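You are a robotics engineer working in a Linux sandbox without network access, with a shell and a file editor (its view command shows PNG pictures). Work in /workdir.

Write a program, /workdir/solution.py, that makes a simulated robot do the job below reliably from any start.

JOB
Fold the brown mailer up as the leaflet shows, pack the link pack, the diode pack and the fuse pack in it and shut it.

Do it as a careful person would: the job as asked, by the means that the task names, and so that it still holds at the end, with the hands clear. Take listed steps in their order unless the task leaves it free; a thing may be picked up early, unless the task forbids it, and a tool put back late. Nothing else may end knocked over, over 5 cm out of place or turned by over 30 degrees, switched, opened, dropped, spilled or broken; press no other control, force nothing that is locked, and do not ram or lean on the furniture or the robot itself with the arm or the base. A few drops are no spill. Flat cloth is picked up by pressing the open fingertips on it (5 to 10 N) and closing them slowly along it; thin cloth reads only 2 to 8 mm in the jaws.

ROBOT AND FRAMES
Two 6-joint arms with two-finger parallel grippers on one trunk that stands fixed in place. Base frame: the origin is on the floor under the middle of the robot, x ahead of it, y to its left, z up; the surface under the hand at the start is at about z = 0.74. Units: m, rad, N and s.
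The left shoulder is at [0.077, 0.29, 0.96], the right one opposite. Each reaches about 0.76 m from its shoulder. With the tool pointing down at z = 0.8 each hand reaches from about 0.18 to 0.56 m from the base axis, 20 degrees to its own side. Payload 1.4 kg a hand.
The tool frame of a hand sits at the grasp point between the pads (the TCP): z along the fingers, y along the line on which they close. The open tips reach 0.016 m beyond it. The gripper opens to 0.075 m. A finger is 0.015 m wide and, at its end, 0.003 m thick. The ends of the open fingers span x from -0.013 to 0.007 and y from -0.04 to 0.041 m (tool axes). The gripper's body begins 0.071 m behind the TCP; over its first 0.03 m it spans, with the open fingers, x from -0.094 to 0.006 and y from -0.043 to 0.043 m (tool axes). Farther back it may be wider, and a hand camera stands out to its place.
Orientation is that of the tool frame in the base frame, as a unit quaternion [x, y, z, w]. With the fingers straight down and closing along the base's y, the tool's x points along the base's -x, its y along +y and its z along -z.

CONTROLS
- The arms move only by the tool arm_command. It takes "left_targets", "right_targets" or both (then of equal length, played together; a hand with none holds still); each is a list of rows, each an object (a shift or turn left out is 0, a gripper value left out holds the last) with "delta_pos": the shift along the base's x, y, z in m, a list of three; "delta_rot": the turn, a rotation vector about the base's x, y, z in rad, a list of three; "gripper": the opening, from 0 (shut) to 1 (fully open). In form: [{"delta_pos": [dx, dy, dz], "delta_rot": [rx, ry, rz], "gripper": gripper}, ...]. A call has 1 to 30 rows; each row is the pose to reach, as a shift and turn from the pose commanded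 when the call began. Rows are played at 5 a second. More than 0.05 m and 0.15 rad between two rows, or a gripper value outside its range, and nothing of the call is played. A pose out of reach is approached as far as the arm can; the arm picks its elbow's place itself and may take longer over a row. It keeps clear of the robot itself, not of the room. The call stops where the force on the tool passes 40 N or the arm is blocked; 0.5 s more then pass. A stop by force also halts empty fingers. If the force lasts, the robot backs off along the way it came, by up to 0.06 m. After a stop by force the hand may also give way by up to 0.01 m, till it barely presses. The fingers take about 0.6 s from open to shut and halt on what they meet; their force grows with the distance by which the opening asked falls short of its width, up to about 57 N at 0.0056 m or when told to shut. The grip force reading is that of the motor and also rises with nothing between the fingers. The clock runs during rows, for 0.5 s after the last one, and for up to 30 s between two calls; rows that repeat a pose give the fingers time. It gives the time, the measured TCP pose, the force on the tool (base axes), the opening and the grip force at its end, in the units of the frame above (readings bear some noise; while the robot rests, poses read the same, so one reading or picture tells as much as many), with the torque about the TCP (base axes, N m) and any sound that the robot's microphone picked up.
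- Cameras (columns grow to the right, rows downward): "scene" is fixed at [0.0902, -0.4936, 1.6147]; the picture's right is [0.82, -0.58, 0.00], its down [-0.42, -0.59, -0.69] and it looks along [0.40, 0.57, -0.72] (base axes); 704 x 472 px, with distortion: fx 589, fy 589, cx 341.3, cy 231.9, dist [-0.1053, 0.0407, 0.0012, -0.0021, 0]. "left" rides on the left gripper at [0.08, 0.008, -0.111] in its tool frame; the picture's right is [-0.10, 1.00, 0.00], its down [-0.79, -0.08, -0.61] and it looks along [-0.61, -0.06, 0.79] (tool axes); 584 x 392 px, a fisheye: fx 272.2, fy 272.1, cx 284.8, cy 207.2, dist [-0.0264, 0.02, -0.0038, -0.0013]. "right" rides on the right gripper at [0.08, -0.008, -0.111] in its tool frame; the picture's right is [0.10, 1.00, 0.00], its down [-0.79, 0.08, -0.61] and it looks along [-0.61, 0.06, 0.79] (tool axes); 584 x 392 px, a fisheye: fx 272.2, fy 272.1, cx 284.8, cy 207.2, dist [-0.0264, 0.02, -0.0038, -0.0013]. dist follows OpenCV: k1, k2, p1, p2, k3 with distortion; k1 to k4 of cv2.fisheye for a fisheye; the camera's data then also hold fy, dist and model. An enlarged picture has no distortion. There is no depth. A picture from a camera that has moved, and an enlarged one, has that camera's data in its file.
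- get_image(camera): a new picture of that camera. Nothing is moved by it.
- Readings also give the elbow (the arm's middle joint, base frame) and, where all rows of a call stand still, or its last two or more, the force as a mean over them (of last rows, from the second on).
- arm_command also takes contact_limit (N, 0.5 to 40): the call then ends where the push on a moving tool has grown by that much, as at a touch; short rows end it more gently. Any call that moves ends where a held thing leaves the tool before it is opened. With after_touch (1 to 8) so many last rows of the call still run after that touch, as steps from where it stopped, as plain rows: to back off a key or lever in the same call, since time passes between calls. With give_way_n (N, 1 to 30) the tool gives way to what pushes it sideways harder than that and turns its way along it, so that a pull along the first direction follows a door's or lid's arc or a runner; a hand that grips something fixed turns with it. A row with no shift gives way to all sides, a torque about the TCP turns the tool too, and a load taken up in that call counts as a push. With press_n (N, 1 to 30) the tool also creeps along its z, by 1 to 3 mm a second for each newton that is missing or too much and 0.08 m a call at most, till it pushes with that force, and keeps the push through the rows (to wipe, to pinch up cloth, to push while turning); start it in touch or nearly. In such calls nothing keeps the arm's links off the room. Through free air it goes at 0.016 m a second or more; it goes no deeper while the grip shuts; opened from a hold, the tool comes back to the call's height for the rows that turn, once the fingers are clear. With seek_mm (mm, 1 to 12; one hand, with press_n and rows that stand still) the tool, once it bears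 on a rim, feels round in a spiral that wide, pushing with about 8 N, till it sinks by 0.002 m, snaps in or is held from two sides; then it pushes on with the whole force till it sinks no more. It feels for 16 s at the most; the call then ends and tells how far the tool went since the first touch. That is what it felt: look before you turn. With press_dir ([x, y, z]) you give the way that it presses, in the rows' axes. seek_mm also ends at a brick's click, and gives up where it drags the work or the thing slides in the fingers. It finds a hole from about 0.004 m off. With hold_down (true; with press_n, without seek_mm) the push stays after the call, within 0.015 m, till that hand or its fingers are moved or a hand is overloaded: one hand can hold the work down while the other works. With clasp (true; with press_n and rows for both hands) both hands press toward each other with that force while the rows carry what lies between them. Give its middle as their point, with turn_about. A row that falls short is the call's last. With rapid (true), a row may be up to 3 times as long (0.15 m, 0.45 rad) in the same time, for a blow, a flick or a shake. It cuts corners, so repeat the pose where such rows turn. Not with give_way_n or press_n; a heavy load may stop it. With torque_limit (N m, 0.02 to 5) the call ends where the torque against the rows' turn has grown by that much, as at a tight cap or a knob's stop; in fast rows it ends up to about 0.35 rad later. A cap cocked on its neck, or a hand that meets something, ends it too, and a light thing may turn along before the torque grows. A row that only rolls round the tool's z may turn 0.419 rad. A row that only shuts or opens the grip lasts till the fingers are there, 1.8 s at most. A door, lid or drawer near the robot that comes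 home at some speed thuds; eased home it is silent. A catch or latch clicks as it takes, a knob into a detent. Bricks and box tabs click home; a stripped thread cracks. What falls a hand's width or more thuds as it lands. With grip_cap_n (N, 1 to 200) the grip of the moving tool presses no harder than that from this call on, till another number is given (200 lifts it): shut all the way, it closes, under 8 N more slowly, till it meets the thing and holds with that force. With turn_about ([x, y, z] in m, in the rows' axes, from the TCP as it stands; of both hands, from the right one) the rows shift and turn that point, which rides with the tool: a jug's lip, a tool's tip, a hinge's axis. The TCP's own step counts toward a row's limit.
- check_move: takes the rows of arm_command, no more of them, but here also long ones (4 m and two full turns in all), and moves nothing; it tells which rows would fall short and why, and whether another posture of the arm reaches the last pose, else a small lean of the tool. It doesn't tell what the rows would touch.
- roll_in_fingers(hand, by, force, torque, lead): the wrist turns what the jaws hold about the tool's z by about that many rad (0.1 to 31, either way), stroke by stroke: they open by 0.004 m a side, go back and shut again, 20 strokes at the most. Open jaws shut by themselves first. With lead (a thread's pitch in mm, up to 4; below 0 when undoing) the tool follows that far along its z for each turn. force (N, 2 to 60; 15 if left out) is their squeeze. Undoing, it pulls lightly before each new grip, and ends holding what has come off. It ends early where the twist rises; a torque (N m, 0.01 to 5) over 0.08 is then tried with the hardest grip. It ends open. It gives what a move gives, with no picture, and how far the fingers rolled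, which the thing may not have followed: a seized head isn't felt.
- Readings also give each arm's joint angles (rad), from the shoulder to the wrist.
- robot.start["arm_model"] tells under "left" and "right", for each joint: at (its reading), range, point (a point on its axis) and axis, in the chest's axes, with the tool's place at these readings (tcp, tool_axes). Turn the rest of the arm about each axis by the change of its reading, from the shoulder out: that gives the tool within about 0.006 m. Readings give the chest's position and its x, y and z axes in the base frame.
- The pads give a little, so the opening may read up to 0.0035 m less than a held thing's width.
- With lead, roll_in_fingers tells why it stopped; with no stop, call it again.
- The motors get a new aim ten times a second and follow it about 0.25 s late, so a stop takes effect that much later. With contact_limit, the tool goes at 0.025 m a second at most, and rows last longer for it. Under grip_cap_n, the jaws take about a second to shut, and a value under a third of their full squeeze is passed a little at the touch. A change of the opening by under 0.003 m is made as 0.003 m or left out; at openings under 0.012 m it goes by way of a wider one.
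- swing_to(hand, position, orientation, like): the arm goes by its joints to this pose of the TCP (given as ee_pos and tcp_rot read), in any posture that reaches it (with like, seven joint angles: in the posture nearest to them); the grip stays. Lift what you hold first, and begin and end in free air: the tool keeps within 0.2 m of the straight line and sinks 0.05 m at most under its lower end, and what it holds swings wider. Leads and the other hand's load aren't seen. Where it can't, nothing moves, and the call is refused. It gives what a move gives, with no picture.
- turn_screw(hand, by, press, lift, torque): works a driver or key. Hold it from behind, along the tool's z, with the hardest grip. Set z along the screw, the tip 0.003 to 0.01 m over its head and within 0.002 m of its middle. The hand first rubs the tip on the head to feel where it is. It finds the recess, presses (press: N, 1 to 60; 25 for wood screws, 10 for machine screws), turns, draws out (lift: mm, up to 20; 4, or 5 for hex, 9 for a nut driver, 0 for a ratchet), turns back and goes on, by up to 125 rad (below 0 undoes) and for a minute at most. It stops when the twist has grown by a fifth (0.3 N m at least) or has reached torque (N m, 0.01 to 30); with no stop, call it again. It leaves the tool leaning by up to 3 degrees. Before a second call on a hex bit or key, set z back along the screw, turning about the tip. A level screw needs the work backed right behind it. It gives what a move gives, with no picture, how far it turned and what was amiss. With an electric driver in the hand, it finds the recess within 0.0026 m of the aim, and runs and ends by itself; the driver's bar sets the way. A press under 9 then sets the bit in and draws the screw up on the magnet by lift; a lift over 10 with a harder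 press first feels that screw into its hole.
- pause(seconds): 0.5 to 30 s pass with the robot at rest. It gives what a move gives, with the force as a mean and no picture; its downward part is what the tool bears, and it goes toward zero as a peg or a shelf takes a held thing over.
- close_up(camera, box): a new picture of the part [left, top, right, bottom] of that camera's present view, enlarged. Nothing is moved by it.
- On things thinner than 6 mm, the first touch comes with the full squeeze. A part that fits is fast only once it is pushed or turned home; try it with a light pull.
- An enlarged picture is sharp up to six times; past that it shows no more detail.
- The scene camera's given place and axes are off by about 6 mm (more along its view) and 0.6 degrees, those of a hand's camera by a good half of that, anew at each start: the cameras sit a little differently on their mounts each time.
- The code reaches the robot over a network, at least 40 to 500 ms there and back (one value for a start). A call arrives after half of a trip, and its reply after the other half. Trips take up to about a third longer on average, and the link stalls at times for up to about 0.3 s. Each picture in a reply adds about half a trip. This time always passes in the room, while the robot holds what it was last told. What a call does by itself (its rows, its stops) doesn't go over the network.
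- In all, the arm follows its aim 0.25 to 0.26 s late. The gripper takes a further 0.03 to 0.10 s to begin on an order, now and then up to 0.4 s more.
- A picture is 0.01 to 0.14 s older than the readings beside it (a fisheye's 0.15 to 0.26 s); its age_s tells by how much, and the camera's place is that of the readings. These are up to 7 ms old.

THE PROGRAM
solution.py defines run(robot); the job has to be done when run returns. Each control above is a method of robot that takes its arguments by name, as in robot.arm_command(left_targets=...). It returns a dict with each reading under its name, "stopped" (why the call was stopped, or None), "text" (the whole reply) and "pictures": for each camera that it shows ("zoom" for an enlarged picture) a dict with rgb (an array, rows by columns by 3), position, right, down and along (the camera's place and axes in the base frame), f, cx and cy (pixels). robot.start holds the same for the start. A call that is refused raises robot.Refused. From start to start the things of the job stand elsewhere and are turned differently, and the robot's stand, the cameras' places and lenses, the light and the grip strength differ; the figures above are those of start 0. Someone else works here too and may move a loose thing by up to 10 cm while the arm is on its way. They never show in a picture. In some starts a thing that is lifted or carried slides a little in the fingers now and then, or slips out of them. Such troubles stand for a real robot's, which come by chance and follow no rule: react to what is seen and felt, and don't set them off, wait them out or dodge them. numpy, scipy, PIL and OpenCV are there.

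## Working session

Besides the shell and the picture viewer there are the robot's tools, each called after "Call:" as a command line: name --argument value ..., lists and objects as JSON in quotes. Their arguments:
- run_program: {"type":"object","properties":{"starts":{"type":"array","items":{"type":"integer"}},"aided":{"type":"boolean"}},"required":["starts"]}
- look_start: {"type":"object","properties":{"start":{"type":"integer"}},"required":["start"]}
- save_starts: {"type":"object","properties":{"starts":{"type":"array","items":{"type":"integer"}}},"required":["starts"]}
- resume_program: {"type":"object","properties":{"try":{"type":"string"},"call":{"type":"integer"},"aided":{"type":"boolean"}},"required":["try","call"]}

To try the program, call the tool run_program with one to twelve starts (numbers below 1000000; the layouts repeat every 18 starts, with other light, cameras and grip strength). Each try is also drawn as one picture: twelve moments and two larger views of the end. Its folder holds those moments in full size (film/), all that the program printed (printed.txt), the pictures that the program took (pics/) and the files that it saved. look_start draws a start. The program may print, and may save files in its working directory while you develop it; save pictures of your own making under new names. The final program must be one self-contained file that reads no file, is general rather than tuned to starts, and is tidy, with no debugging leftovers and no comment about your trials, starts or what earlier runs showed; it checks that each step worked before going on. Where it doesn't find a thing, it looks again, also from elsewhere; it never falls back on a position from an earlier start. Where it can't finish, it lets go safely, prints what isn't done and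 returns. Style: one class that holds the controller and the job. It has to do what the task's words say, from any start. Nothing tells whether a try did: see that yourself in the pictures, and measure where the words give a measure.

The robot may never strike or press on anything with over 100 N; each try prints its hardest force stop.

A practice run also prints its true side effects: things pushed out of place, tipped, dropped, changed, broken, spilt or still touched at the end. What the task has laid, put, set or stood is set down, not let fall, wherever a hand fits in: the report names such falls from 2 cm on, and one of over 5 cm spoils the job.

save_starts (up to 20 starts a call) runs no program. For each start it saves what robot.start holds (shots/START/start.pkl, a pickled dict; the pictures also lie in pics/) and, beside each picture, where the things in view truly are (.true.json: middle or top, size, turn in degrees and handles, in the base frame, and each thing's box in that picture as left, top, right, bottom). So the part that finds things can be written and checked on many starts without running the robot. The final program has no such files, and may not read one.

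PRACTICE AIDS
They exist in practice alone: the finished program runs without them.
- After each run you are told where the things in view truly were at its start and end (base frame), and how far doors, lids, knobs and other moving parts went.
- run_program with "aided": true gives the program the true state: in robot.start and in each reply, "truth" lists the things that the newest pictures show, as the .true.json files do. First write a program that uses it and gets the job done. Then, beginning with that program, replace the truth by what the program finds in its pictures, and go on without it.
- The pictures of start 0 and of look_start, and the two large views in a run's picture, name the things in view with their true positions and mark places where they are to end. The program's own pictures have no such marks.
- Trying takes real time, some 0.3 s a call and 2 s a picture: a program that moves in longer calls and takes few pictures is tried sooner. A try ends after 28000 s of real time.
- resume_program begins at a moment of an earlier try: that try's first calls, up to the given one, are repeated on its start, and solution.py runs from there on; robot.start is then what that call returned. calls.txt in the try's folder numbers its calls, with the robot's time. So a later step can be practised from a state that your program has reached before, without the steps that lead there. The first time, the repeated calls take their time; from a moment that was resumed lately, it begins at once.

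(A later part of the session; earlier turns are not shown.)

```bash
cd /workdir; python3 dev/lg.py 077_start42 12 12 | cut -c1-175 | head -32; python3 dev/lg.py 077_start42 10 11 | cut -c1-175 | grep "release\|LOC\|take_hold"; awk '/^== 12/{on=1} on' runs/077_start42/log.txt | grep -m3 "push_flap" | cut -c1-200
```

```text
== 12 roll in the left side call 211 t 433
212 steady R(57,84,99)e(-6,1,-8)g2.1f[1,-1,18]
213 push_flap L(0,237,58)e(-2,1,-2)g0.0f[-5,-3,0] back=88
214 push_flap L(-3,239,9)e(-6,-2,-1)g0.0f[1,0,2]
215 push_flap L(12,140,103)e(-3,-3,4)g19f[4,4,-1] lo=50 lt=10 li=53
216 push_flap L(19,112,76)e(-2,9,-6)g75f[1,5,6] lo=54 lt=3 li=32
217 steady R(54,85,100)e(-7,2,-7)g2.1f[7,-2,12] back=91
218 push_flap L(23,129,56)e(2,44,-12)g54f[-3,12,10] box(2,-3)-0 lo=38 lt=11 li=55
219 push_flap L(25,135,48)e(4,50,-10)g42f[-3,13,11] box(2,-5)-1 lo=33 lt=14 li=62
220 lock_side L(26,141,36)e(5,50,-5)g36f[-7,14,7] box(2,-7)-1 lo=24 li=79
221 lock_side L(24,141,31)e(3,45,-0)g33f[-5,13,8] li=88
222 lock_side L(23,142,29)e(2,42,3)g33f[-3,11,6] li=93
RECOVER the inner wall did not come down inside the ears
223 steady R(55,91,101)e(-6,8,-6)g2.1f[5,1,15]
224 withdraw L(-2,135,121)e(3,-1,5)g45f[0,2,-5] lt=1 li=51
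LOC v45 [ 0.381  0.079 -1.364] 0.2s 0.97 off(1,1)-0.1 lid=-2/3 lt=1/18! li=51/38! rw=1/-3
227 steady R(54,85,99)e(-8,2,-8)g2.1f[5,-3,13] box(1,1)-0
228 steady R(61,83,99)e(-3,-0,-8)g2.1f[-1,0,18] back=85 lid=3
229 push_flap L(8,204,116)e(-2,0,-4)g0.0f[-4,-3,0]
230 push_flap L(4,204,65)e(-6,0,-5)g0.0f[0,0,2]
231 push_flap L(9,140,100)e(-5,-3,1)g19f[4,3,-1] lo=44 lt=4 li=70
232 push_flap L(18,109,77)e(-3,6,-5)g75f[-1,4,5] box(2,1)-0 lt=10 li=98
233 steady R(58,85,99)e(-5,2,-7)g2.1f[6,-2,14] box(2,-0)-1 back=87 lo=41 li=95
234 push_flap L(19,96,59)e(-2,11,-9)g49f[0,1,4] box(1,-0)-0 lo=26 li=132
235 push_flap L(15,89,50)e(-6,4,-9)g43f[-1,2,4] front=84 lfe=89 lbe=89 lo=24 lt=8 li=143
236 lock_side L(18,85,37)e(-3,-6,-3)g28f[-4,2,3] lfe=87 lbe=93 lo=15 lt=4 li=126
237 lock_side L(24,88,33)e(3,-8,1)g16f[-3,3,3] lbe=95 lo=19 li=120
238 lock_side L(26,98,28)e(5,-2,2)g2.5f[-3,2,3] box(1,-1)-0 lbe=90 lt=1 li=76
RECOVER the inner wall did not come down inside the ears
239 steady R(57,86,100)e(-5,3,-7)g2.1f[5,-3,13]
240 withdraw L(1,96,122)e(3,-2,6)g24f[1,1,-3] lfe=85 lbe=87
LOC v46 [ 0.38   0.078 -2.042] 0.3s 0.95 off(3,-0)0.5 lt=1/25! li=76/56! rw=1/-2
180 take_hold R(55,84,100)e(-4,1,-7)g2.1f[-4,0,17] L(58,86,104)e(2,-1,3)g2.1f[7,1,0] box(0,-0)0
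181 release L(59,140,185)e(0,-1,0)g35f[-6,-5,-2] box(-1,-0)0 back=88 lw=-1
LOC v41 [0.377 0.093 1.222] 0.1s 0.97 off(1,-1)0.3 lid=0/6 lw=-1/-4
190 release L(-65,64,125)e(3,1,4)g34f[0,-1,-4] front=85
LOC v42 [ 0.387  0.088 -0.712] 0.1s 0.98 off(0,-0)0.2 lw=-1/-4
LOC v43 [ 0.382  0.086 -0.033] 0.3s 0.97 off(2,-0)0.5
LOC v44 [ 0.381  0.086 -0.085] 0.0s 0.99 off(2,-1)0.6 li=28/25
  213 t436 push_flap L(0,237,58)e(-2,1,-2)g0.0f[-5,-3,0] box(2,-1)1 back=88 li=28 rfe=86 rbe=87 rt=-1 rw=1
  214 t438 push_flap L(-3,239,9)e(-6,-2,-1)g0.0f[1,0,2] box(2,-1)1 back=88 lfe=87 li=28 rfe=86 rbe=87 rw=1
  215 t442 push_flap L(12,140,103)e(-3,-3,4)g19.9f[4,4,-1] box(2,-1)1 back=88 lfe=87 lbe=87 lo=50 lt=10 li=53 lw=-1 rfe=86 rbe=87 rw=1
```

```bash
cd /workdir; python3 dev/lg.py 077_start41 17 17 | cut -c1-175 | head -32; python3 dev/lg.py 077_start53 17 17 | cut -c1-175 | head -24
```

```text
== 17 fold the tuck flap call 349 t 676
350 hold_lid_high L(60,168,170)e(1,2,-3)g45f[-6,-1,-2] box(1,-3)-0
351 hold_lid_high L(58,72,133)e(-1,0,0)g45f[6,2,-1]
352 grip L(59,71,134)e(0,-1,1)g2.2f[6,4,0] [link(401,40,751)5,0] [diod(403,94,751)1,0] [fuse(394,148,751)0,0] box(6,-2)-1 lid=2
353 take_hold L(63,72,131)e(2,0,-2)g2.2f[-5,0,13] box(6,-3)-0 lid=-1
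354 fold_tuck R(93,126,224)e(-0,1,-5)g0.0f[-11,0,-2]
355 fold_tuck R(92,36,220)e(-2,1,1)g0.0f[-11,3,-1]
356 sweep R(56,38,217)e(16,3,3)g0.0f[13,-3,1] L(63,73,131)e(1,1,-2)g2.2f[-5,1,13] box(4,-2)-2 tuck=16
357 sweep R(49,40,215)e(36,7,33)g0.0f[9,1,8] L(62,71,131)e(1,-1,-2)g2.4f[-5,3,12] [link(396,41,751)3,0] [diod(400,94,751)-1,0] box(3,-1)-3 tuck=25
358 sweep R(58,27,212)e(50,-1,61)g0.0f[2,6,15] L(62,70,130)e(1,-2,-2)g2.5f[-6,0,14]
TEXT 359 row 28 (right hand): the arm was blocked
359 sweep R(78,20,220)e(0,0,0)g0.0f[1,2,2] L(65,70,133)e(0,0,0)g2.3f[-1,2,4] [link(399,41,754)4,3] [diod(402,94,754)0,3] [fuse(394,149,754)-2,3] box(4,-1)-2 tilt3 lid=3 tuck=2
RECOVER stopped in row 28 (right hand): the arm was blocked; the commanded pose is now the measured one
360 steady L(62,72,131)e(1,0,-2)g2.2f[4,2,9] [link(398,40,751)4,0] [diod(401,94,751)0,0] [fuse(393,149,751)-2,0] box(4,-1)-2 tuck=16
361 withdraw R(46,43,296)e(-6,2,-8)g25f[-1,1,-4] box(4,-2)-2 tuck=12
LOC v68 [ 0.397  0.087 -1.234] 0.3s 0.99 off(2,1)-0.6 back=90/86 lid=0/4 tuck=12/21! lfe=90/82! lo=90/94 lw=0/6 rt=84/90! rw=2/6
365 steady L(62,76,131)e(1,4,-2)g2.2f[-4,2,14] [link(400,40,754)4,3] [diod(403,94,754)0,3] [fuse(394,149,754)-1,3] box(2,1)-1 tilt3 lid=1
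366 fold_tuck R(93,128,223)e(-1,3,-6)g0.0f[-11,1,-1] box(2,1)-1 tilt2
367 fold_tuck R(90,36,218)e(-4,1,-1)g0.0f[-11,4,-2] box(2,1)0 tilt2
368 sweep R(53,38,217)e(13,3,4)g0.0f[12,-3,1] L(62,76,131)e(1,4,-2)g2.2f[-6,1,13] box(1,1)-1 tilt2 tuck=21
369 sweep R(44,39,216)e(29,6,32)g0.0f[9,2,8] L(63,75,131)e(2,3,-2)g2.4f[-6,2,12] [fuse(397,149,752)-4,0] box(3,2)-3 tuck=28 lw=1
370 sweep R(51,28,205)e(44,-2,53)g0.0f[3,6,14] L(67,75,130)e(6,3,-3)g2.8f[-4,3,13] [fuse(398,149,756)-4,5] box(3,3)-3 tilt5 lid=5 tuck=38
TEXT 371 row 28 (right hand): the arm was blocked
371 sweep R(74,26,194)e(0,0,0)g0.0f[1,1,0] L(87,73,120)e(0,0,0)g2.5f[0,1,2] [link(416,40,775)3,34] [diod(418,93,774)-2,34] [fuse(421,147,773)-2,34] box(9,1)-2 tilt34 lid=40 rw
RECOVER stopped in row 28 (right hand): the arm was blocked; the commanded pose is now the measured one
372 withdraw L(83,109,197)e(-3,1,-1)g25f[-1,-1,-3] box(7,1)-2 tilt31 lid=35 rw=1
373 withdraw R(43,43,279)e(-7,-1,-2)g25f[0,1,-4] [link(401,40,751)2,0] [diod(404,94,751)-1,0] [fuse(406,148,751)-2,0] box(-2,1)-1 lid=21 tuck=20
LOC v69 [ 0.396  0.09  -2.152] 0.5s 0.94 off(-1,-1)0.3 lfe=90/81! lbe=90/84 lo=90/93 rt=84/91! ri=95/90
377 hold_lid_high L(31,166,163)e(-2,-0,-6)g45f[-5,-1,0] box(-1,-1)0
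378 hold_lid_high L(30,74,120)e(-3,2,-9)g45f[0,2,3]
379 grip L(33,72,121)e(-0,0,-8)g2.2f[0,3,5] box(-1,-1)-1
380 take_hold L(75,75,118)e(14,3,-15)g2.2f[-3,-2,9] [link(407,41,767)2,22] [diod(410,94,767)-2,22] [fuse(413,148,766)-2,22] box(3,-1)-1 tilt22 lid=24
== 17 fold the tuck flap call 396 t 819
397 hold_lid_high L(55,172,167)e(-1,6,-6)g45f[-7,0,-2] box(1,-4)0
398 hold_lid_high L(52,77,124)e(-4,5,-8)g45f[1,1,2]
399 grip L(54,77,124)e(-2,5,-9)g2.2f[-1,3,4] box(-1,-5)0 lid=2
400 take_hold L(61,77,122)e(-0,5,-10)g2.2f[-3,-2,11] box(-1,-5)0 tilt1 lid=-2
401 fold_tuck R(97,127,230)e(3,2,1)g0.0f[-11,1,-1] box(0,-5)1
402 fold_tuck R(93,36,218)e(-1,1,-1)g0.0f[-8,2,-1]
403 sweep R(47,40,217)e(7,5,4)g0.0f[12,1,2] L(59,78,122)e(-2,6,-11)g2.4f[-6,-1,12] [link(377,3,752)2,0] [diod(383,58,752)1,0] [fuse(379,109,752)0,0] box(-5,-2)-2 tuck=16 lw=3
404 sweep R(37,36,206)e(18,4,20)g0.0f[8,1,6] L(59,78,122)e(-2,6,-11)g2.4f[-3,1,12] box(-5,-2)-3 tuck=36
405 sweep R(42,30,191)e(29,-1,38)g0.0f[4,1,8] L(59,77,122)e(-2,5,-11)g2.4f[-5,-1,12] box(-5,-2)-3 tilt1 tuck=52
406 sweep R(63,29,177)e(43,-6,43)g0.0f[1,2,10] L(63,77,122)e(2,5,-11)g2.3f[-3,1,13] [link(380,3,755)2,3] box(-3,-3)-2 tilt3 lid=2 tuck=64
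407 sweep R(59,32,177)e(41,-8,41)g0.0f[9,-6,4] L(59,77,122)e(-2,5,-11)g2.3f[-4,1,13] [link(379,3,751)2,0] [diod(384,58,751)2,0] [fuse(380,108,751)1,0] box(-4,-3)-2 lid=-1
408 ease_off R(22,151,205)e(2,1,-0)g0.0f[6,0,0] tuck=36
LOC v77 [0.389 0.05  1.836] 0.2s 0.99 off(-1,0)0.6 back=90/85 lid=-2/8! tuck=36/30! lfe=90/80! lbe=90/86 lw=3/6 rw=6/10
411 steady L(62,82,122)e(1,10,-11)g2.2f[-4,4,12] box(-1,0)1
412 fold_tuck R(94,127,224)e(0,2,-5)g0.0f[-12,0,-2] box(-1,-1)1
413 fold_tuck R(94,35,222)e(0,-0,2)g0.0f[-8,1,0]
414 sweep R(34,37,209)e(-5,2,-4)g0.0f[9,-1,1] L(62,82,122)e(1,10,-11)g2.2f[-6,3,11] box(-1,-1)1 tilt1 tuck=46
415 sweep R(23,37,200)e(0,4,3)g0.0f[6,-1,5] L(62,82,122)e(1,10,-11)g2.3f[-4,3,12] tuck=64
416 sweep R(20,37,172)e(0,5,4)g0.0f[3,-1,4] L(63,81,122)e(2,9,-11)g2.3f[-2,2,12] [link(381,1,753)3,1] [diod(385,56,753)2,1] tuck=102
417 sweep R(31,37,150)e(6,7,-1)g0.0f[-2,0,5] L(64,81,122)e(2,9,-11)g2.2f[1,3,12] box(0,-1)1 tilt2 tuck=137 lw=1
418 sweep R(27,37,153)e(8,9,-2)g0.0f[4,-1,2] L(64,81,122)e(2,9,-11)g2.2f[0,4,11] box(0,-2)1 tilt2 tuck=130
419 ease_off R(21,151,205)e(0,1,-1)g0.0f[7,-1,0] tuck=80
LOC v78 [0.39  0.049 2.169] 0.2s 0.92 off(-1,-0)0.2 back=90/83! lid=-0/8! tuck=80/63! lfe=90/80! lbe=90/86 lw=1/7! rw=6/11
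```

```bash
cd /workdir && wc -l src/*.py && cat src/g_fold.py
```

```text
  261 src/a_geometry.py
  375 src/b_vision.py
  146 src/c_poses.py
  172 src/d_control.py
   73 src/e_seeing.py
  200 src/f_packs.py
  520 src/g_fold.py
 1747 total
    # ------------------------------------------------------------------ folding

    def grip(self, hand, T):
        """Shuts the jaws on a panel's faces."""
        self.move({hand: (T, 0)}, hold=3, grip_cap_n=200)
        if self.gap(hand) < GRIPPED:
            raise RuntimeError('the grip missed the card')

    def pin(self, hand, T, force, gap=0.):
        """Holds the floor down with the fingertips."""
        self.move({hand: [(shifted(T, z=.03), gap), shifted(T, z=.008), shifted(T, z=.004), (T, gap, -2 * Z),
                          (T, gap, -force * Z)]}, step=.02, grip_cap_n=20)

    def unpin(self, hand):
        T = self.here(hand)
        self.move({hand: [(T, None, SLACK), shifted(T, z=.088)]}, step=.03, angle=.13)

    def withdraw(self, hand):
        """Lets go and backs a hand out along its fingers and up."""
        T = self.here(hand)
        gap = min(JAWS, max(.025, self.gap(hand) + .012))
        self.move({hand: [(T, gap, SLACK)] * 4 + [backed(T, .03), shifted(backed(T, .04), z=.06)]}, step=.015, hold=2)

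    def off_site(self, site):
        """How far the mailer's flap ends lie from where they would be at this site."""
        ends = [[0, .2, 0], [0, -.2, 0]]
        return np.linalg.norm(apply(self.mailer(), ends) - apply(site, ends), axis=1).max()

    def bring(self, tolerance=.011):
        """Draws the blank to the work site with the fingertips of both hands."""
        for attempt in range(6):
            if self.off_site(self.site) < tolerance + .002 * attempt:
                return
            start, self.frame = self.mailer(), pose([0, 0, TABLE])
            x = .088 if min(start[0, 3], self.site[0, 3]) < .335 else 0
            points = {hand: [apply(invert(self.frame) @ T, [x, k * .135, CARD]) * [1, k, 1] for T in (start, self.site)]
                      for hand, k in SIGN.items()}
            keys = {hand: upright(first, 0, 5) for hand, (first, _) in points.items()}
            self.travel({hand: (shifted(T, z=.07), 0) for hand, T in keys.items()}, hold=2)
            if not self.locate([self.view(hand) for hand in HANDS], {}):
                self.look(*HANDS)
            elif self.off_site(start) < .008:
                self.frame = pose([0, 0, TABLE])
                self.drag(keys, {hand: last - first for hand, (first, last) in points.items()}, 9, 2.5)
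                self.state[PLACE] = place_of(self.site)
                self.look(*HANDS)
        if self.off_site(self.site) > tolerance + .011:
            raise RuntimeError('the blank would not slide into reach')

    def pinch_up(self, hand, toe, outward, width, turned, roll):
        """Sets one fingertip down behind a crease, takes the panel's edge with the other and rolls the panel up."""
        toe, side = np.array(toe), -np.sign(upright(toe, *turned)[:3, 1] @ outward)
        edge = toe @ outward + width

        def rolled(angle, gap=JAWS):
            R = turn(np.cross(outward, Z), angle)
            return pose(toe - R @ toe, R) @ upright(toe, *turned, finger_tip(side, gap + .002))

        self.travel({hand: (shifted(rolled(4), z=.04), JAWS)})
        self.move({hand: shifted(rolled(4), z=.008)})
        self.move({hand: [(rolled(4), JAWS, -2 * Z)] * 2 + [(rolled(4), JAWS, -14 * Z)]}, step=.004)
        toe[:2] = self.tip(hand, finger_tip(side, JAWS + .002))[:2]
        width = edge - toe @ outward
        gap = min(JAWS, width + .009)
        self.move({hand: [(rolled(4, gap), gap), rolled(1, gap), rolled(-2.5, gap)]}, hold=1, grip_cap_n=20)
        short = to_vector(self.here(hand)[:3, :3] @ self.aimed(hand)[:3, :3].T) @ np.cross(outward, Z) / DEG
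        flat = -2.5 - np.clip(short, 0, 3)
        self.move({hand: [(rolled(flat, gap), gap, -18 * Z), (rolled(flat, width), 0)]}, hold=2, grip_cap_n=10)
        # The outer finger slides up to the edge as its load goes over to the other one.
        self.move({hand: [rolled(angle, width) for angle in np.linspace(flat, 5, 11)]})
        self.move({hand: [rolled(angle, self.gap(hand)) for angle in np.linspace(12, roll, 4)]}, hold=3, grip_cap_n=15)
        self.move({hand: [(rolled(roll), JAWS, -10 * Z)] * 3 + [(rolled(30), JAWS, SLACK), shifted(rolled(24), z=.006),
                                                               shifted(rolled(24), z=.045)]}, step=.02)

    def lift_flap(self, hand):
        self.bring(.03)
        self.pinch_up(hand, [-.008, .171, CARD], Y, .0665, (0, 10, 0), 48)
        self.look(hand, expected={f'{hand} inner': 20})

    def lift_front(self):
        self.bring(.03)
        self.pinch_up(RIGHT, [-.052, .06, CARD], -X, .069, (-90, 0, -20), 44)
        self.look(RIGHT, expected={'front': 17})

    def raise_front(self):
        """Bends the front wall far over, so that it springs back to upright."""
        self.bring(.03)
        lean = np.interp(self.mailer()[0, 3], [.34, .37], [2, 20])
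        start = shifted(front_push(17, lean)[0], -.013)
        holder = upright([.04, .045, CARD], -90, 0, -36)
        self.travel({RIGHT: (shifted(start, z=.06), JAWS), LEFT: (shifted(holder, z=.06), .0225)})
        self.pin(LEFT, holder, 25, .0225)
        self.move({RIGHT: creeping(start)}, step=.02)
        self.move({RIGHT: [front_push(angle, lean) for angle in (17, 30, 45, 60, 75, 90, 105, 120)]}, step=.007)
        for last, angle in ((120, 137), (137, 151), (151, 151)):
            force = turn(Y, angle - last) @ self.needed_force(RIGHT) + turn(Y, angle) @ Z * .08 * (angle - last)
            self.move({RIGHT: (front_push(angle)[0], .045, force * min(1, 13 / np.linalg.norm(force)))}, .006, hold=1)
        self.wait(10)
        easing = [(*front_push(angle)[:2], share * front_push(angle)[2])
                  for angle, share in ((135, .6), (120, .4), (100, .1), (75, 0))]
        self.move({RIGHT: easing + [shifted(backed(easing[-1][0], .04), z=.01)]}, step=.015)
        self.unpin(LEFT)
        self.look(*HANDS, expected={'front': 88, 'left front ear': -14, 'right front ear': -14})

    def fork_wing(self):
        """Lifts the blank by its front wall, so that the right hand gets round the wing and grips it."""
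        self.bring(.03)
        fork = wing_fork()
        self.travel({RIGHT: (shifted(fork, 0, .06, .06), .06), LEFT: (shifted(front_grip(), z=.05), .045)})
        self.move({LEFT: front_grip()}, step=.025)
        self.grip(LEFT, front_grip())
        self.move({LEFT: [front_grip(5), front_grip(17)],
                   RIGHT: [shifted(fork, 0, .06, .03), shifted(fork, 0, .055, .005)]}, step=.015, hold=1)
        self.move({RIGHT: fork}, step=.015)
        raised = [wing_grip(12, 27, .178, .11, 86), wing_grip(27, 22, .178, .11, 100)]
        self.move({LEFT: [front_grip(8.5), front_grip()], RIGHT: raised}, step=.015, hold=1)
        self.grip(RIGHT, raised[-1])
        self.move({LEFT: [(front_grip(), .0225)] * 3 + [shifted(front_grip(), z=.045)]}, step=.025)
        self.assume({'back': 22, 'lid': 4, 'right wing': 22})

    def raise_back(self):
        """Stands the back wall and the lid up by the right wing, while the left hand pins the floor."""
        if self.bend('back') < 28:
            self.fork_wing()
        else:
            self.grip_from_side(RIGHT, wing_grip(self.bend('back'), self.bend('right wing'), .178, .11, 100))
        pin, angles = upright([-.008, 0, CARD], -90, 10, -16), self.state[BENDS].copy()
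        self.move({LEFT: (shifted(pin, z=.085), 0)}, step=.025)
        self.pin(LEFT, pin, 16)
        self.locate([self.view(LEFT)], {})
        self.state[BENDS] = angles
        tip = self.tip(RIGHT)
        at = (.0565 + np.hypot(tip[0] - .0565, tip[2]), .092 + (tip[1] - .092) / np.cos(self.bend('right wing') * DEG), 100)
        self.move({RIGHT: [(wing_grip(back, wing, *at), 0, turn(Y, -back) @ [-.5, 0, .7 + .024 * back])
                           for back, wing in ((40, 20), (60, 15), (82, 7)) if back > self.bend('back')]}, hold=1)
        lag = np.clip(self.aimed(RIGHT)[0, 3] - self.here(RIGHT)[0, 3] - .003, -.01, 0)
        self.move({RIGHT: (shifted(wing_grip(83, 7, *at), lag), 0, [-3, 0, -14])})
        self.assume({'back': 80})
        self.unpin(LEFT)
        self.travel({LEFT: upright([-.04, .2, .12], -60, 10, -25)})
        self.take_hold(RIGHT, 'wing', wing_grip(86, 5, *at), [-3, 0, -16], lag)
        self.look(LEFT, expected={'back': 85, 'lid': 2, 'right wing': 5})
        if self.bend('back') < 65:
            self.holder = self.held = None
            raise RuntimeError('the back wall did not come up')

    def steady(self):
        """Has the holding hand press the mailer on the table, where the mailer now is."""
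        self.move({self.holder: (shifted(self.hold, self.hold_lead), 0, self.hold_push)}, hold=1)
        if not self.is_held():
            raise RuntimeError('the hold on the mailer was lost')

    def is_held(self):
        return self.gap(self.holder) > GRIPPED and np.linalg.norm(self.tip(self.holder) - apply(self.hold, TIP)) < .028

    def straighten(self):
        """Moves the holding hand so that the back wall, as last seen, comes upright."""
        error = self.bend('back') - 87.5
        self.lean_back(np.clip(self.hold_lead + .0008 * error * (abs(error) > 1.5), -.016, .006))

    def lean_back(self, lead):
        """Leans the back wall out by the holding hand, as long as no side wall keeps it upright."""
        if not self.is_braced():
            self.hold_lead = lead
        self.steady()

    def is_braced(self):
        return max(self.bend(f'{hand} top') for hand in HANDS) >= 60

    def shift_tray(self, tolerance):
        """Carries the mailer, by its front wall and with the holding hand, to where its sides can be reached."""
        self.site = on_table(TRAY_X, self.site[1, 3], 0)
        holder, hand = self.holder, OTHER[self.holder or LEFT]
        for attempt in range(3):
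            if self.off_site(self.site) < tolerance + .004 * attempt:
                return
            T, way = self.grip_front(hand), invert(self.mailer()) @ shifted(self.site, .003)
            keys = {hand: [(T, 0, [3 if holder else 0, 0, -1]), sided(hand, way) @ T]}
            if holder:
                held = shifted(self.hold, self.hold_lead)
                keys[holder] = [(held, 0, [-3, 0, -4]), sided(holder, way) @ held]
            self.move(keys, step=.008, hold=1)
            self.state[PLACE] = place_of(self.site)
            self.frame = self.mailer()
            if holder:
                self.steady()
            self.release(hand, 'front')
            self.look(hand)

    def fold_back_ear(self, hand):
        def key(angle, effort=1.):
            T, axes = back_ear_push(angle)
            return T, 0, effort * axes[:, 2] * (.4 + .016 * angle)

        self.hold_lid(OTHER[hand])
        start, most = key(-24)[0], 144 + 10 * (self.attempt > 0)
        self.travel({hand: (shifted(start, -.01, .045, .05), 0)})
        self.move({hand: [shifted(start, 0, .03, .02), start]}, step=.025)
        self.move({hand: [key(angle) for angle in np.linspace(-10, most, 10)]}, step=.01, angle=.12, hold=15)
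        self.move({hand: [key(120, .4), key(95, 0), key(70, 0), shifted(key(70)[0], 0, .05, .06)]}, step=.02, angle=.14)
        self.look(hand, expected={f'{hand} back ear': 84})

    def fold_front_ear(self, hand):
        self.hold_lid(OTHER[hand])
        T = front_ear_grip(32)[0]
        start = shifted(T, *apply(front_ear_grip(-8)[0], TIP) - apply(T, TIP) + .004 * X)
        self.travel({hand: (shifted(start, z=.06), .055)})
        self.move({hand: start}, step=.02)
        self.move({hand: [(start, .015), (start, .015), (blend(start, T, .5), 0)]})
        self.grip(hand, T)
        self.move({hand: [front_ear_grip(angle) for angle in np.linspace(40, 150, 7)]}, angle=.13, hold=20)
        if self.gap(hand) < GRIPPED:
            raise RuntimeError('the ear slipped out of the grip')
        self.assume({f'{hand} front ear': 85})
        end = front_ear_grip(88, 0)
        self.move({hand: [front_ear_grip(120, .4), end] + [(end[0], .019)] * 2 + [shifted(end[0], z=.045)]},
                  step=.02, angle=.14)
        self.look(hand)

    def take_hold(self, hand, part, T, push, lead=0.):
        """Presses the mailer down with a hand that has gripped this part of it, and has the other hand let go."""
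        other, other_part, keys = self.holder, self.held, {hand: (shifted(T, lead), 0, push)}
        if other:
            keys[other] = (self.here(other), 0, SLACK)
        self.move(keys, hold=int(not other))
        self.holder, self.held, self.hold, self.hold_push, self.hold_lead = hand, part, T, np.array(push), lead
        if other:
            self.release(other, other_part)
            self.look(other)

    def release(self, hand, part):
        """Opens a holding hand and takes it off the lid or the front wall."""
        T = self.here(hand)
        way = [(0, .055 * (part != 'front'), .08)]
        if (hand, part) == (RIGHT, 'lid'):
            # The wing by which the lid was raised is brushed back, out of the side flap's way.
            way = [(0, .048, 0), (.013, .048, 0), *[(.025, .048, 0)] * 5, (.025, .075, .02), (0, .075, .08)]
        self.move({hand: [(T, 0, SLACK)] + [(T, .035)] * 3 + [shifted(T, *shift) for shift in way]}, step=.025)

    def let_go(self):
        hand, part = self.holder, self.held
        if hand:
            self.holder = self.held = None
            self.release(hand, part)
            self.look(hand)

    def lid_grip(self, x, y, heading):
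        """Grip on the lid as it now stands, over the wing."""
        return face_grip(panel('lid', back=self.bend('back'), lid=self.bend('lid')), x, y, -heading)

    def grip_from_side(self, hand, T):
        self.travel({hand: [(shifted(T, -.04, .06, .09), .055), shifted(T, 0, .055, .08)]})
        self.move({hand: [backed(T, .02), T]}, step=.025)
        self.grip(hand, T)

    def hold_lid(self, hand):
        """Has a hand hold the mailer down by its lid, at a place where the other hand reaches its side."""
        if (self.holder, self.held) == (hand, 'lid'):
            return self.shift_tray(.03)
        if not self.holder and not self.is_braced():
            self.raise_back()
        if self.holder == hand:
            self.hold_lid(OTHER[hand])
        self.grip_from_side(hand, self.lid_grip(.162, .083, 122))
        self.take_hold(hand, 'lid', wing_grip(88, 0, .162, .083, 122), [-3, 0, -18], -.001)
        self.shift_tray(.016)

    def roll_side(self, hand):
        """Raises a side wall, from wherever it stands, rolls its flap over the ears and locks it."""
        self.hold_lid(OTHER[hand])
        outer = self.bend(f'{hand} outer')
        if self.attempt and outer < 20:
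            # A back ear that is not quite in lies on the wall and keeps it down.
            self.fold_back_ear(hand)
        heading = outer + self.bend(f'{hand} top') + self.bend(f'{hand} inner')
        if heading < 125:
            self.push_flap(hand, outer, heading)
        else:
            self.push_outer_wall(hand)
        self.lock_side(hand)

    def push_flap(self, hand, outer, heading):
        """Raises a side wall by its flap, first by the flap's edge and then on its face."""
        def ahead(path):
            return [(max(outer, at[0]), *at[1:]) for at in path if at[1] > heading - 4]

        if heading < 60:
            start = flap_edge_push(outer, heading, np.interp(heading, [22, 58], [22, 28]), .016)
        else:
            start = flap_face_push(outer, heading, .044, 32, 0, 0)[0]
        start, lead = shifted(start, y=.011 + .0001 * heading * (heading > 30)), self.hold_lead
        # Leaning the lid back takes its wing out of the flap's way.
        self.lean_back(lead + .002)
        self.travel({hand: (shifted(start, 0, -.005 * (heading < 30), .05), 0)})
        self.move({hand: [shifted(start, z=.015), start]}, step=.015)
        keys = [(flap_edge_push(*at), 0, [0, -1.4, .7])
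                for at in ahead([(0, 22, 23, .016), (8, 38, 25, .018), (22, 58, 28, .02)])]
        keys += [flap_face_push(*at) for at in ahead([(40, 82, .044, 32, 0, 1.1), (58, 106, .042, 34, .02, 1.2)])]
        if keys:
            self.move({hand: keys}, step=.01)
            if (self.tip(hand) - apply(self.aimed(hand), TIP))[1] > .008:
                self.lean_back(lead + .005)
        self.move({hand: [flap_face_push(76, 130, .042, 30, .06, 1.2), flap_face_push(88, 152, .043, 26, JAWS, 1.3)]}, .01)
        self.lean_back(lead)
        self.move({hand: flap_pinch(175, .036, 26)}, step=.006, hold=2, grip_cap_n=12)
        self.move({hand: flap_pinch(192, .036, 24)}, step=.004)

    def push_outer_wall(self, hand):
        """Stands up a side wall that has sprung back, with the inner finger over its bent flap."""
        def key(y, z, gap, force):
            return astride([.021, y, z], 44, -30, finger_tip(-1, gap)), gap, -force * Y

        self.travel({hand: key(.125, .14, JAWS, 0)})
        self.move({hand: [key(.125, .092, JAWS, 0), key(.115, .082, JAWS, 0)]}, step=.025)
        for at in ((.1, .08, JAWS, 1), (.092, .078, .06, 2), (.082, .076, .05, 4), (.072, .074, .044, 5)):
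            self.move({hand: key(*at)}, step=.006, hold=3, grip_cap_n=12)

    def lock_side(self, hand):
        """Pinches the inner wall against the outer one and presses them down till the tabs click."""
        self.move({hand: [flap_pinch(208, .036, 22), flap_pinch(220, .037, 19), flap_pinch(232, .038, 15)]}, step=.004)
        T, _, force = flap_pinch(255, .041, 4)
        self.move({hand: (T, .0165, force)}, step=.006)
        self.move({hand: palm_press(.026, 0, 0)}, hold=4)
        if not .006 < self.gap(hand) < .024:
            raise RuntimeError('the inner wall did not come down inside the ears')
        self.move({hand: palm_press(.011, 0, 14)}, step=.006, hold=6, grip_cap_n=8)
        for gap in (.01, .0107, .0094):
            if self.press_wall(hand, gap):
                break
        self.move({hand: palm_press(.008, .018, 20)}, hold=4, grip_cap_n=20)
        T = palm_press(.012, 0, 0)[0]
        self.move({hand: [(T, .026, SLACK), shifted(T, z=.02), shifted(T, z=.085)]}, step=.025, hold=1)
        self.assume({f'{hand} front ear': 88, f'{hand} back ear': 88, **sprung_side(hand)})
        self.look(hand, expected=dict.fromkeys(sprung_side(hand), 90))

    def press_wall(self, hand, gap):
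        """Presses a side wall's top with the gripper's body while the jaws only guide it; tells whether it clicked."""
        self.move({hand: [palm_press(.016, .015, 0)] * 3 + [palm_press(.016, gap, 0)]}, hold=3, grip_cap_n=12)
        for force in (8, 14, 18, 22):
            self.move({hand: palm_press(.011, gap, force)}, step=.006, hold=3, grip_cap_n=12)
            if 'click' in self.reading['text']:
                return True
        return False

    def sweep(self, hand, push_at, force_at, stages, seconds, holder_push=None):
        """Pushes a flap through its arc in stages, correcting for how far the fingertips trail at each."""
        lead = np.zeros(3)
        for stage, (first, last) in enumerate(zip(stages, stages[1:]), 2):
            angles = np.linspace(first, last, int((last - first) / 14) + 2)[1:]
            keys = {hand: [(shifted(T, *axes @ lead), 0, axes[:, 2] * force_at(angle))
                           for angle, (T, axes) in zip(angles, map(push_at, angles))]}
            if holder_push:
                keys[self.holder] = [(self.hold, 0, self.hold_push + holder_push(angle)) for angle in angles]
            self.move(keys, step=.011, angle=.12, hold=int(5 * seconds) * (last == stages[-1]))
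            T, axes = push_at(last)
            lead = np.clip(lead + .8 * axes.T @ (apply(T, TIP) - self.tip(hand)), -.015, .015)

    def ease_off(self, hand, push_at, forces, away):
        """Lets a flap spring back against the fingertips and takes them away."""
        keys = [(push_at(angle)[0], 0, push_at(angle)[1][:, 2] * force) for angle, force in forces]
        self.move({hand: keys + [shifted(keys[-1][0], *away)]}, step=.02, angle=.14)

    def hold_lid_high(self, hand):
        """Has a hand hold the lid near its top, which leaves the tuck flap and the other wing free."""
        if (self.holder, self.held) == (hand, 'top'):
            return
        if not self.holder:
            self.shift_tray(.04)
        steep, T = (self.lid_grip(.188, .072, heading) for heading in (130, 116))
        self.travel({hand: [(shifted(steep, -.08, .1, .04), .045), shifted(steep, 0, .094, .04)]})
        self.move({hand: [backed(T, .02), T]}, step=.025)
        self.grip(hand, T)
        self.take_hold(hand, 'top', wing_grip(88, 0, .188, .072, 116), [0, 0, -12])

    def grip_front(self, hand):
        T = panel('front', front=self.bend('front')) @ invert(panel('front', front=90)) @ FRONT_HOLD
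        self.travel({hand: (shifted(T, z=.06), .034)})
        self.move({hand: T}, step=.02)
        self.grip(hand, T)
        return T

    def hold_front(self, hand):
        if (self.holder, self.held) != (hand, 'front'):
            self.take_hold(hand, 'front', self.grip_front(hand), [0, 0, -8])

    def fold_tuck(self, hand):
        self.hold_lid_high(OTHER[hand])
        start = shifted(tuck_push(0)[0], .022)
        self.travel({hand: [(shifted(start, -.05, .12), 0), shifted(start, 0, .09, .01)]})
        self.move({hand: start}, step=.025)
        self.sweep(hand, tuck_push, lambda angle: np.interp(angle, [0, 15, 45, 90, 130], [.6, 1.9, 3, 3.9, 4.6]),
                   (0, 40, 75, 105, 126, 126), 5, lambda angle: np.interp(angle, [0, 20, 60, 120], [0, 2, 2.5, 0]) * X)
        self.ease_off(hand, tuck_push, ((105, 1.5), (80, 0), (55, 0)), (-.01, .115, 0))
        self.look(hand, expected={'tuck': 78})

    def fold_wing(self, hand):
        """Folds a wing in and, since it shows only from the far side, frees the other hand to look at it."""
        def push_at(angle):
            return wing_push(angle, 0 if first else 8)

        first, wing = hand == RIGHT, f'{hand} wing'
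        (self.hold_lid_high if first else self.hold_front)(OTHER[hand])
        start = shifted(push_at(0)[0], .018)
        self.travel({hand: (shifted(start, 0, .04, .03), 0)})
        self.move({hand: start}, step=.025)
        self.sweep(hand, push_at, lambda angle: .5 + .015 * angle, (0, 70, 125, 155), 3.5)
        self.ease_off(hand, push_at, ((130, .8), (100, 0), (70, 0)), (-.03, .05, .02))
        self.look(hand, expected={wing: 88})
        if first:
            self.hold_front(hand)
        else:
            self.let_go()
        self.assume({wing: 0})
        self.look(OTHER[hand], expected={wing: 88})

    def shut(self, hand):
        """Pinches the tuck flap to the lid, leads it in behind the front wall and presses the lid down."""
        def stage(keys, gain=.8, **options):
            self.move({hand: [(shifted(T, *lead), gap, push) for T, gap, push in keys]}, **options)
            lead[:] = np.clip(lead + gain * (apply(keys[-1][0], TIP) - self.tip(hand)), -.015, .015)

        def pinch(angle, *rest):
            return tuck_pinch(max(angle, lid), *rest)

        self.let_go()
        lead, lid = np.zeros(3), self.bend('lid') * (self.attempt > 0)
        start, gap, _ = pinch(0, 66, .042, 0, .06) if lid < 66 else lid_press(lid - 8, 4, 0, .026, .06)
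        self.travel({hand: [(shifted(start, -.05, .04, .03), gap), shifted(start, z=.015)]})
        if lid < 66:
            stage([pinch(0, 80, .042, 0, .058), pinch(3, 97, .04, 1, .054), pinch(6, 110, .038, 1.5, .046)],
                  step=.007, grip_cap_n=14)
            stage([pinch(9, 118, .037, 1.5), pinch(13, 122, .036, 2)], step=.006, hold=1)
            stage([pinch(24, 122, .036, 2), pinch(36, 122, .036, 2)], step=.009)
            stage([pinch(46, 122, .036, 1.5), pinch(56, 121, .036, 1.5)], step=.009)
            stage([pinch(68, 118, .036, 1.5)], gain=.5, step=.008)
            stage([lid_press(69, 26, 2, .032, .046), lid_press(71, 15, 2.5, .028, .055),
                   lid_press(75, 4, 3, .026, .06)], gain=0, step=.006)
        stage([lid_press(83, -4, 4, .025, .06), lid_press(92, -8, 6, .024, .06), lid_press(92, -8, 10, .024, .06)],
              step=.008, hold=2)
        self.wait(12)
        self.unpin(hand)
        self.assume({'tuck': 88, 'left wing': 90, 'right wing': 90})
        self.look(*HANDS, expected={'lid': 90})

    # ------------------------------------------------------------------ the job

    def recover(self, expected):
        """After a mishap: renews the hold on the mailer, takes the free hands away and looks."""
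        self.carrying, self.frame = False, self.mailer()
        if self.holder and not self.is_held():
            self.holder = self.held = None
        if self.holder:
            self.steady()
        elif not self.is_braced() and self.bend('back') > 20:
            expected = {'back': self.bend('back') / 2, **expected}
            self.assume({'back': 0})
        free = [hand for hand in HANDS if hand != self.holder]
        for hand in free:
            self.withdraw(hand)
        self.look(*free, expected=expected)

    def persist(self, goal, step, *arguments):
        """Repeats a step till it runs through or, if its goal names a crease and an angle, till that bend is seen."""
        def unbent():
            return {crease: angle for crease, angle in goal.items() if self.bend(crease) < angle}

        for self.attempt in range(4):
            try:
                step(*arguments)
                if not unbent():
                    return
                trouble = f'the {next(iter(goal))} did not stay folded'
            except RuntimeError as error:
                trouble = str(error)
                self.recover(after_mishap(unbent()))
                if goal and not unbent():
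                    return
            print(f'Setback: {trouble}')
        raise RuntimeError(trouble)

    def steps(self):
        """Each step's name, its goal (see persist) and its method with any arguments."""
        return [('find the blank', {}, self.survey),
                ('make room', {}, self.clear_site),
                ('bring the blank', {}, self.bring),
                *((f'lift the {hand} flap', {f'{hand} inner': 12}, self.lift_flap, hand) for hand in HANDS),
                ('lift the front wall', {'front': 12}, self.lift_front),
                ('raise the front wall', {'front': 75}, self.raise_front),
                ('raise the back wall', {'back': 65}, self.raise_back),
                *((f'fold the {hand} {ear}', {f'{hand} {ear}': 60}, step, hand) for hand in (RIGHT, LEFT)
                  for ear, step in (('back ear', self.fold_back_ear), ('front ear', self.fold_front_ear))),
                *((f'roll in the {hand} side', {f'{hand} top': 60}, self.roll_side, hand) for hand in HANDS),
                *((f'pack the {name}', {}, self.pack, name) for name in PACKS),
                ('fold the tuck flap', {'tuck': 55}, self.fold_tuck, RIGHT),
                *((f'fold the {hand} wing', {f'{hand} wing': 65}, self.fold_wing, hand) for hand in (RIGHT, LEFT)),
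                ('shut the lid', {'lid': 82}, self.shut, LEFT)]

    def stand_down(self):
        """Lets go of whatever the hands hold and takes them out of the way."""
        self.carrying, self.frame = False, self.mailer()
        for hand in sorted(HANDS, key=lambda hand: hand == self.holder):
            try:
                self.withdraw(hand)
                self.rest(hand)
            except (RuntimeError, self.robot.Refused) as error:
                print(f'The {hand} hand is not clear: {error}')

    def run(self):
        steps = self.steps()
        for done, (_, *step) in enumerate(steps):
            try:
                self.persist(*step)
            except (RuntimeError, self.robot.Refused) as error:
                print(f'Stopped: {error}. Not done: ' + ', '.join(name for name, *_ in steps[done:]))
                self.stand_down()
                return


def run(robot):
    Job(robot).run()
```

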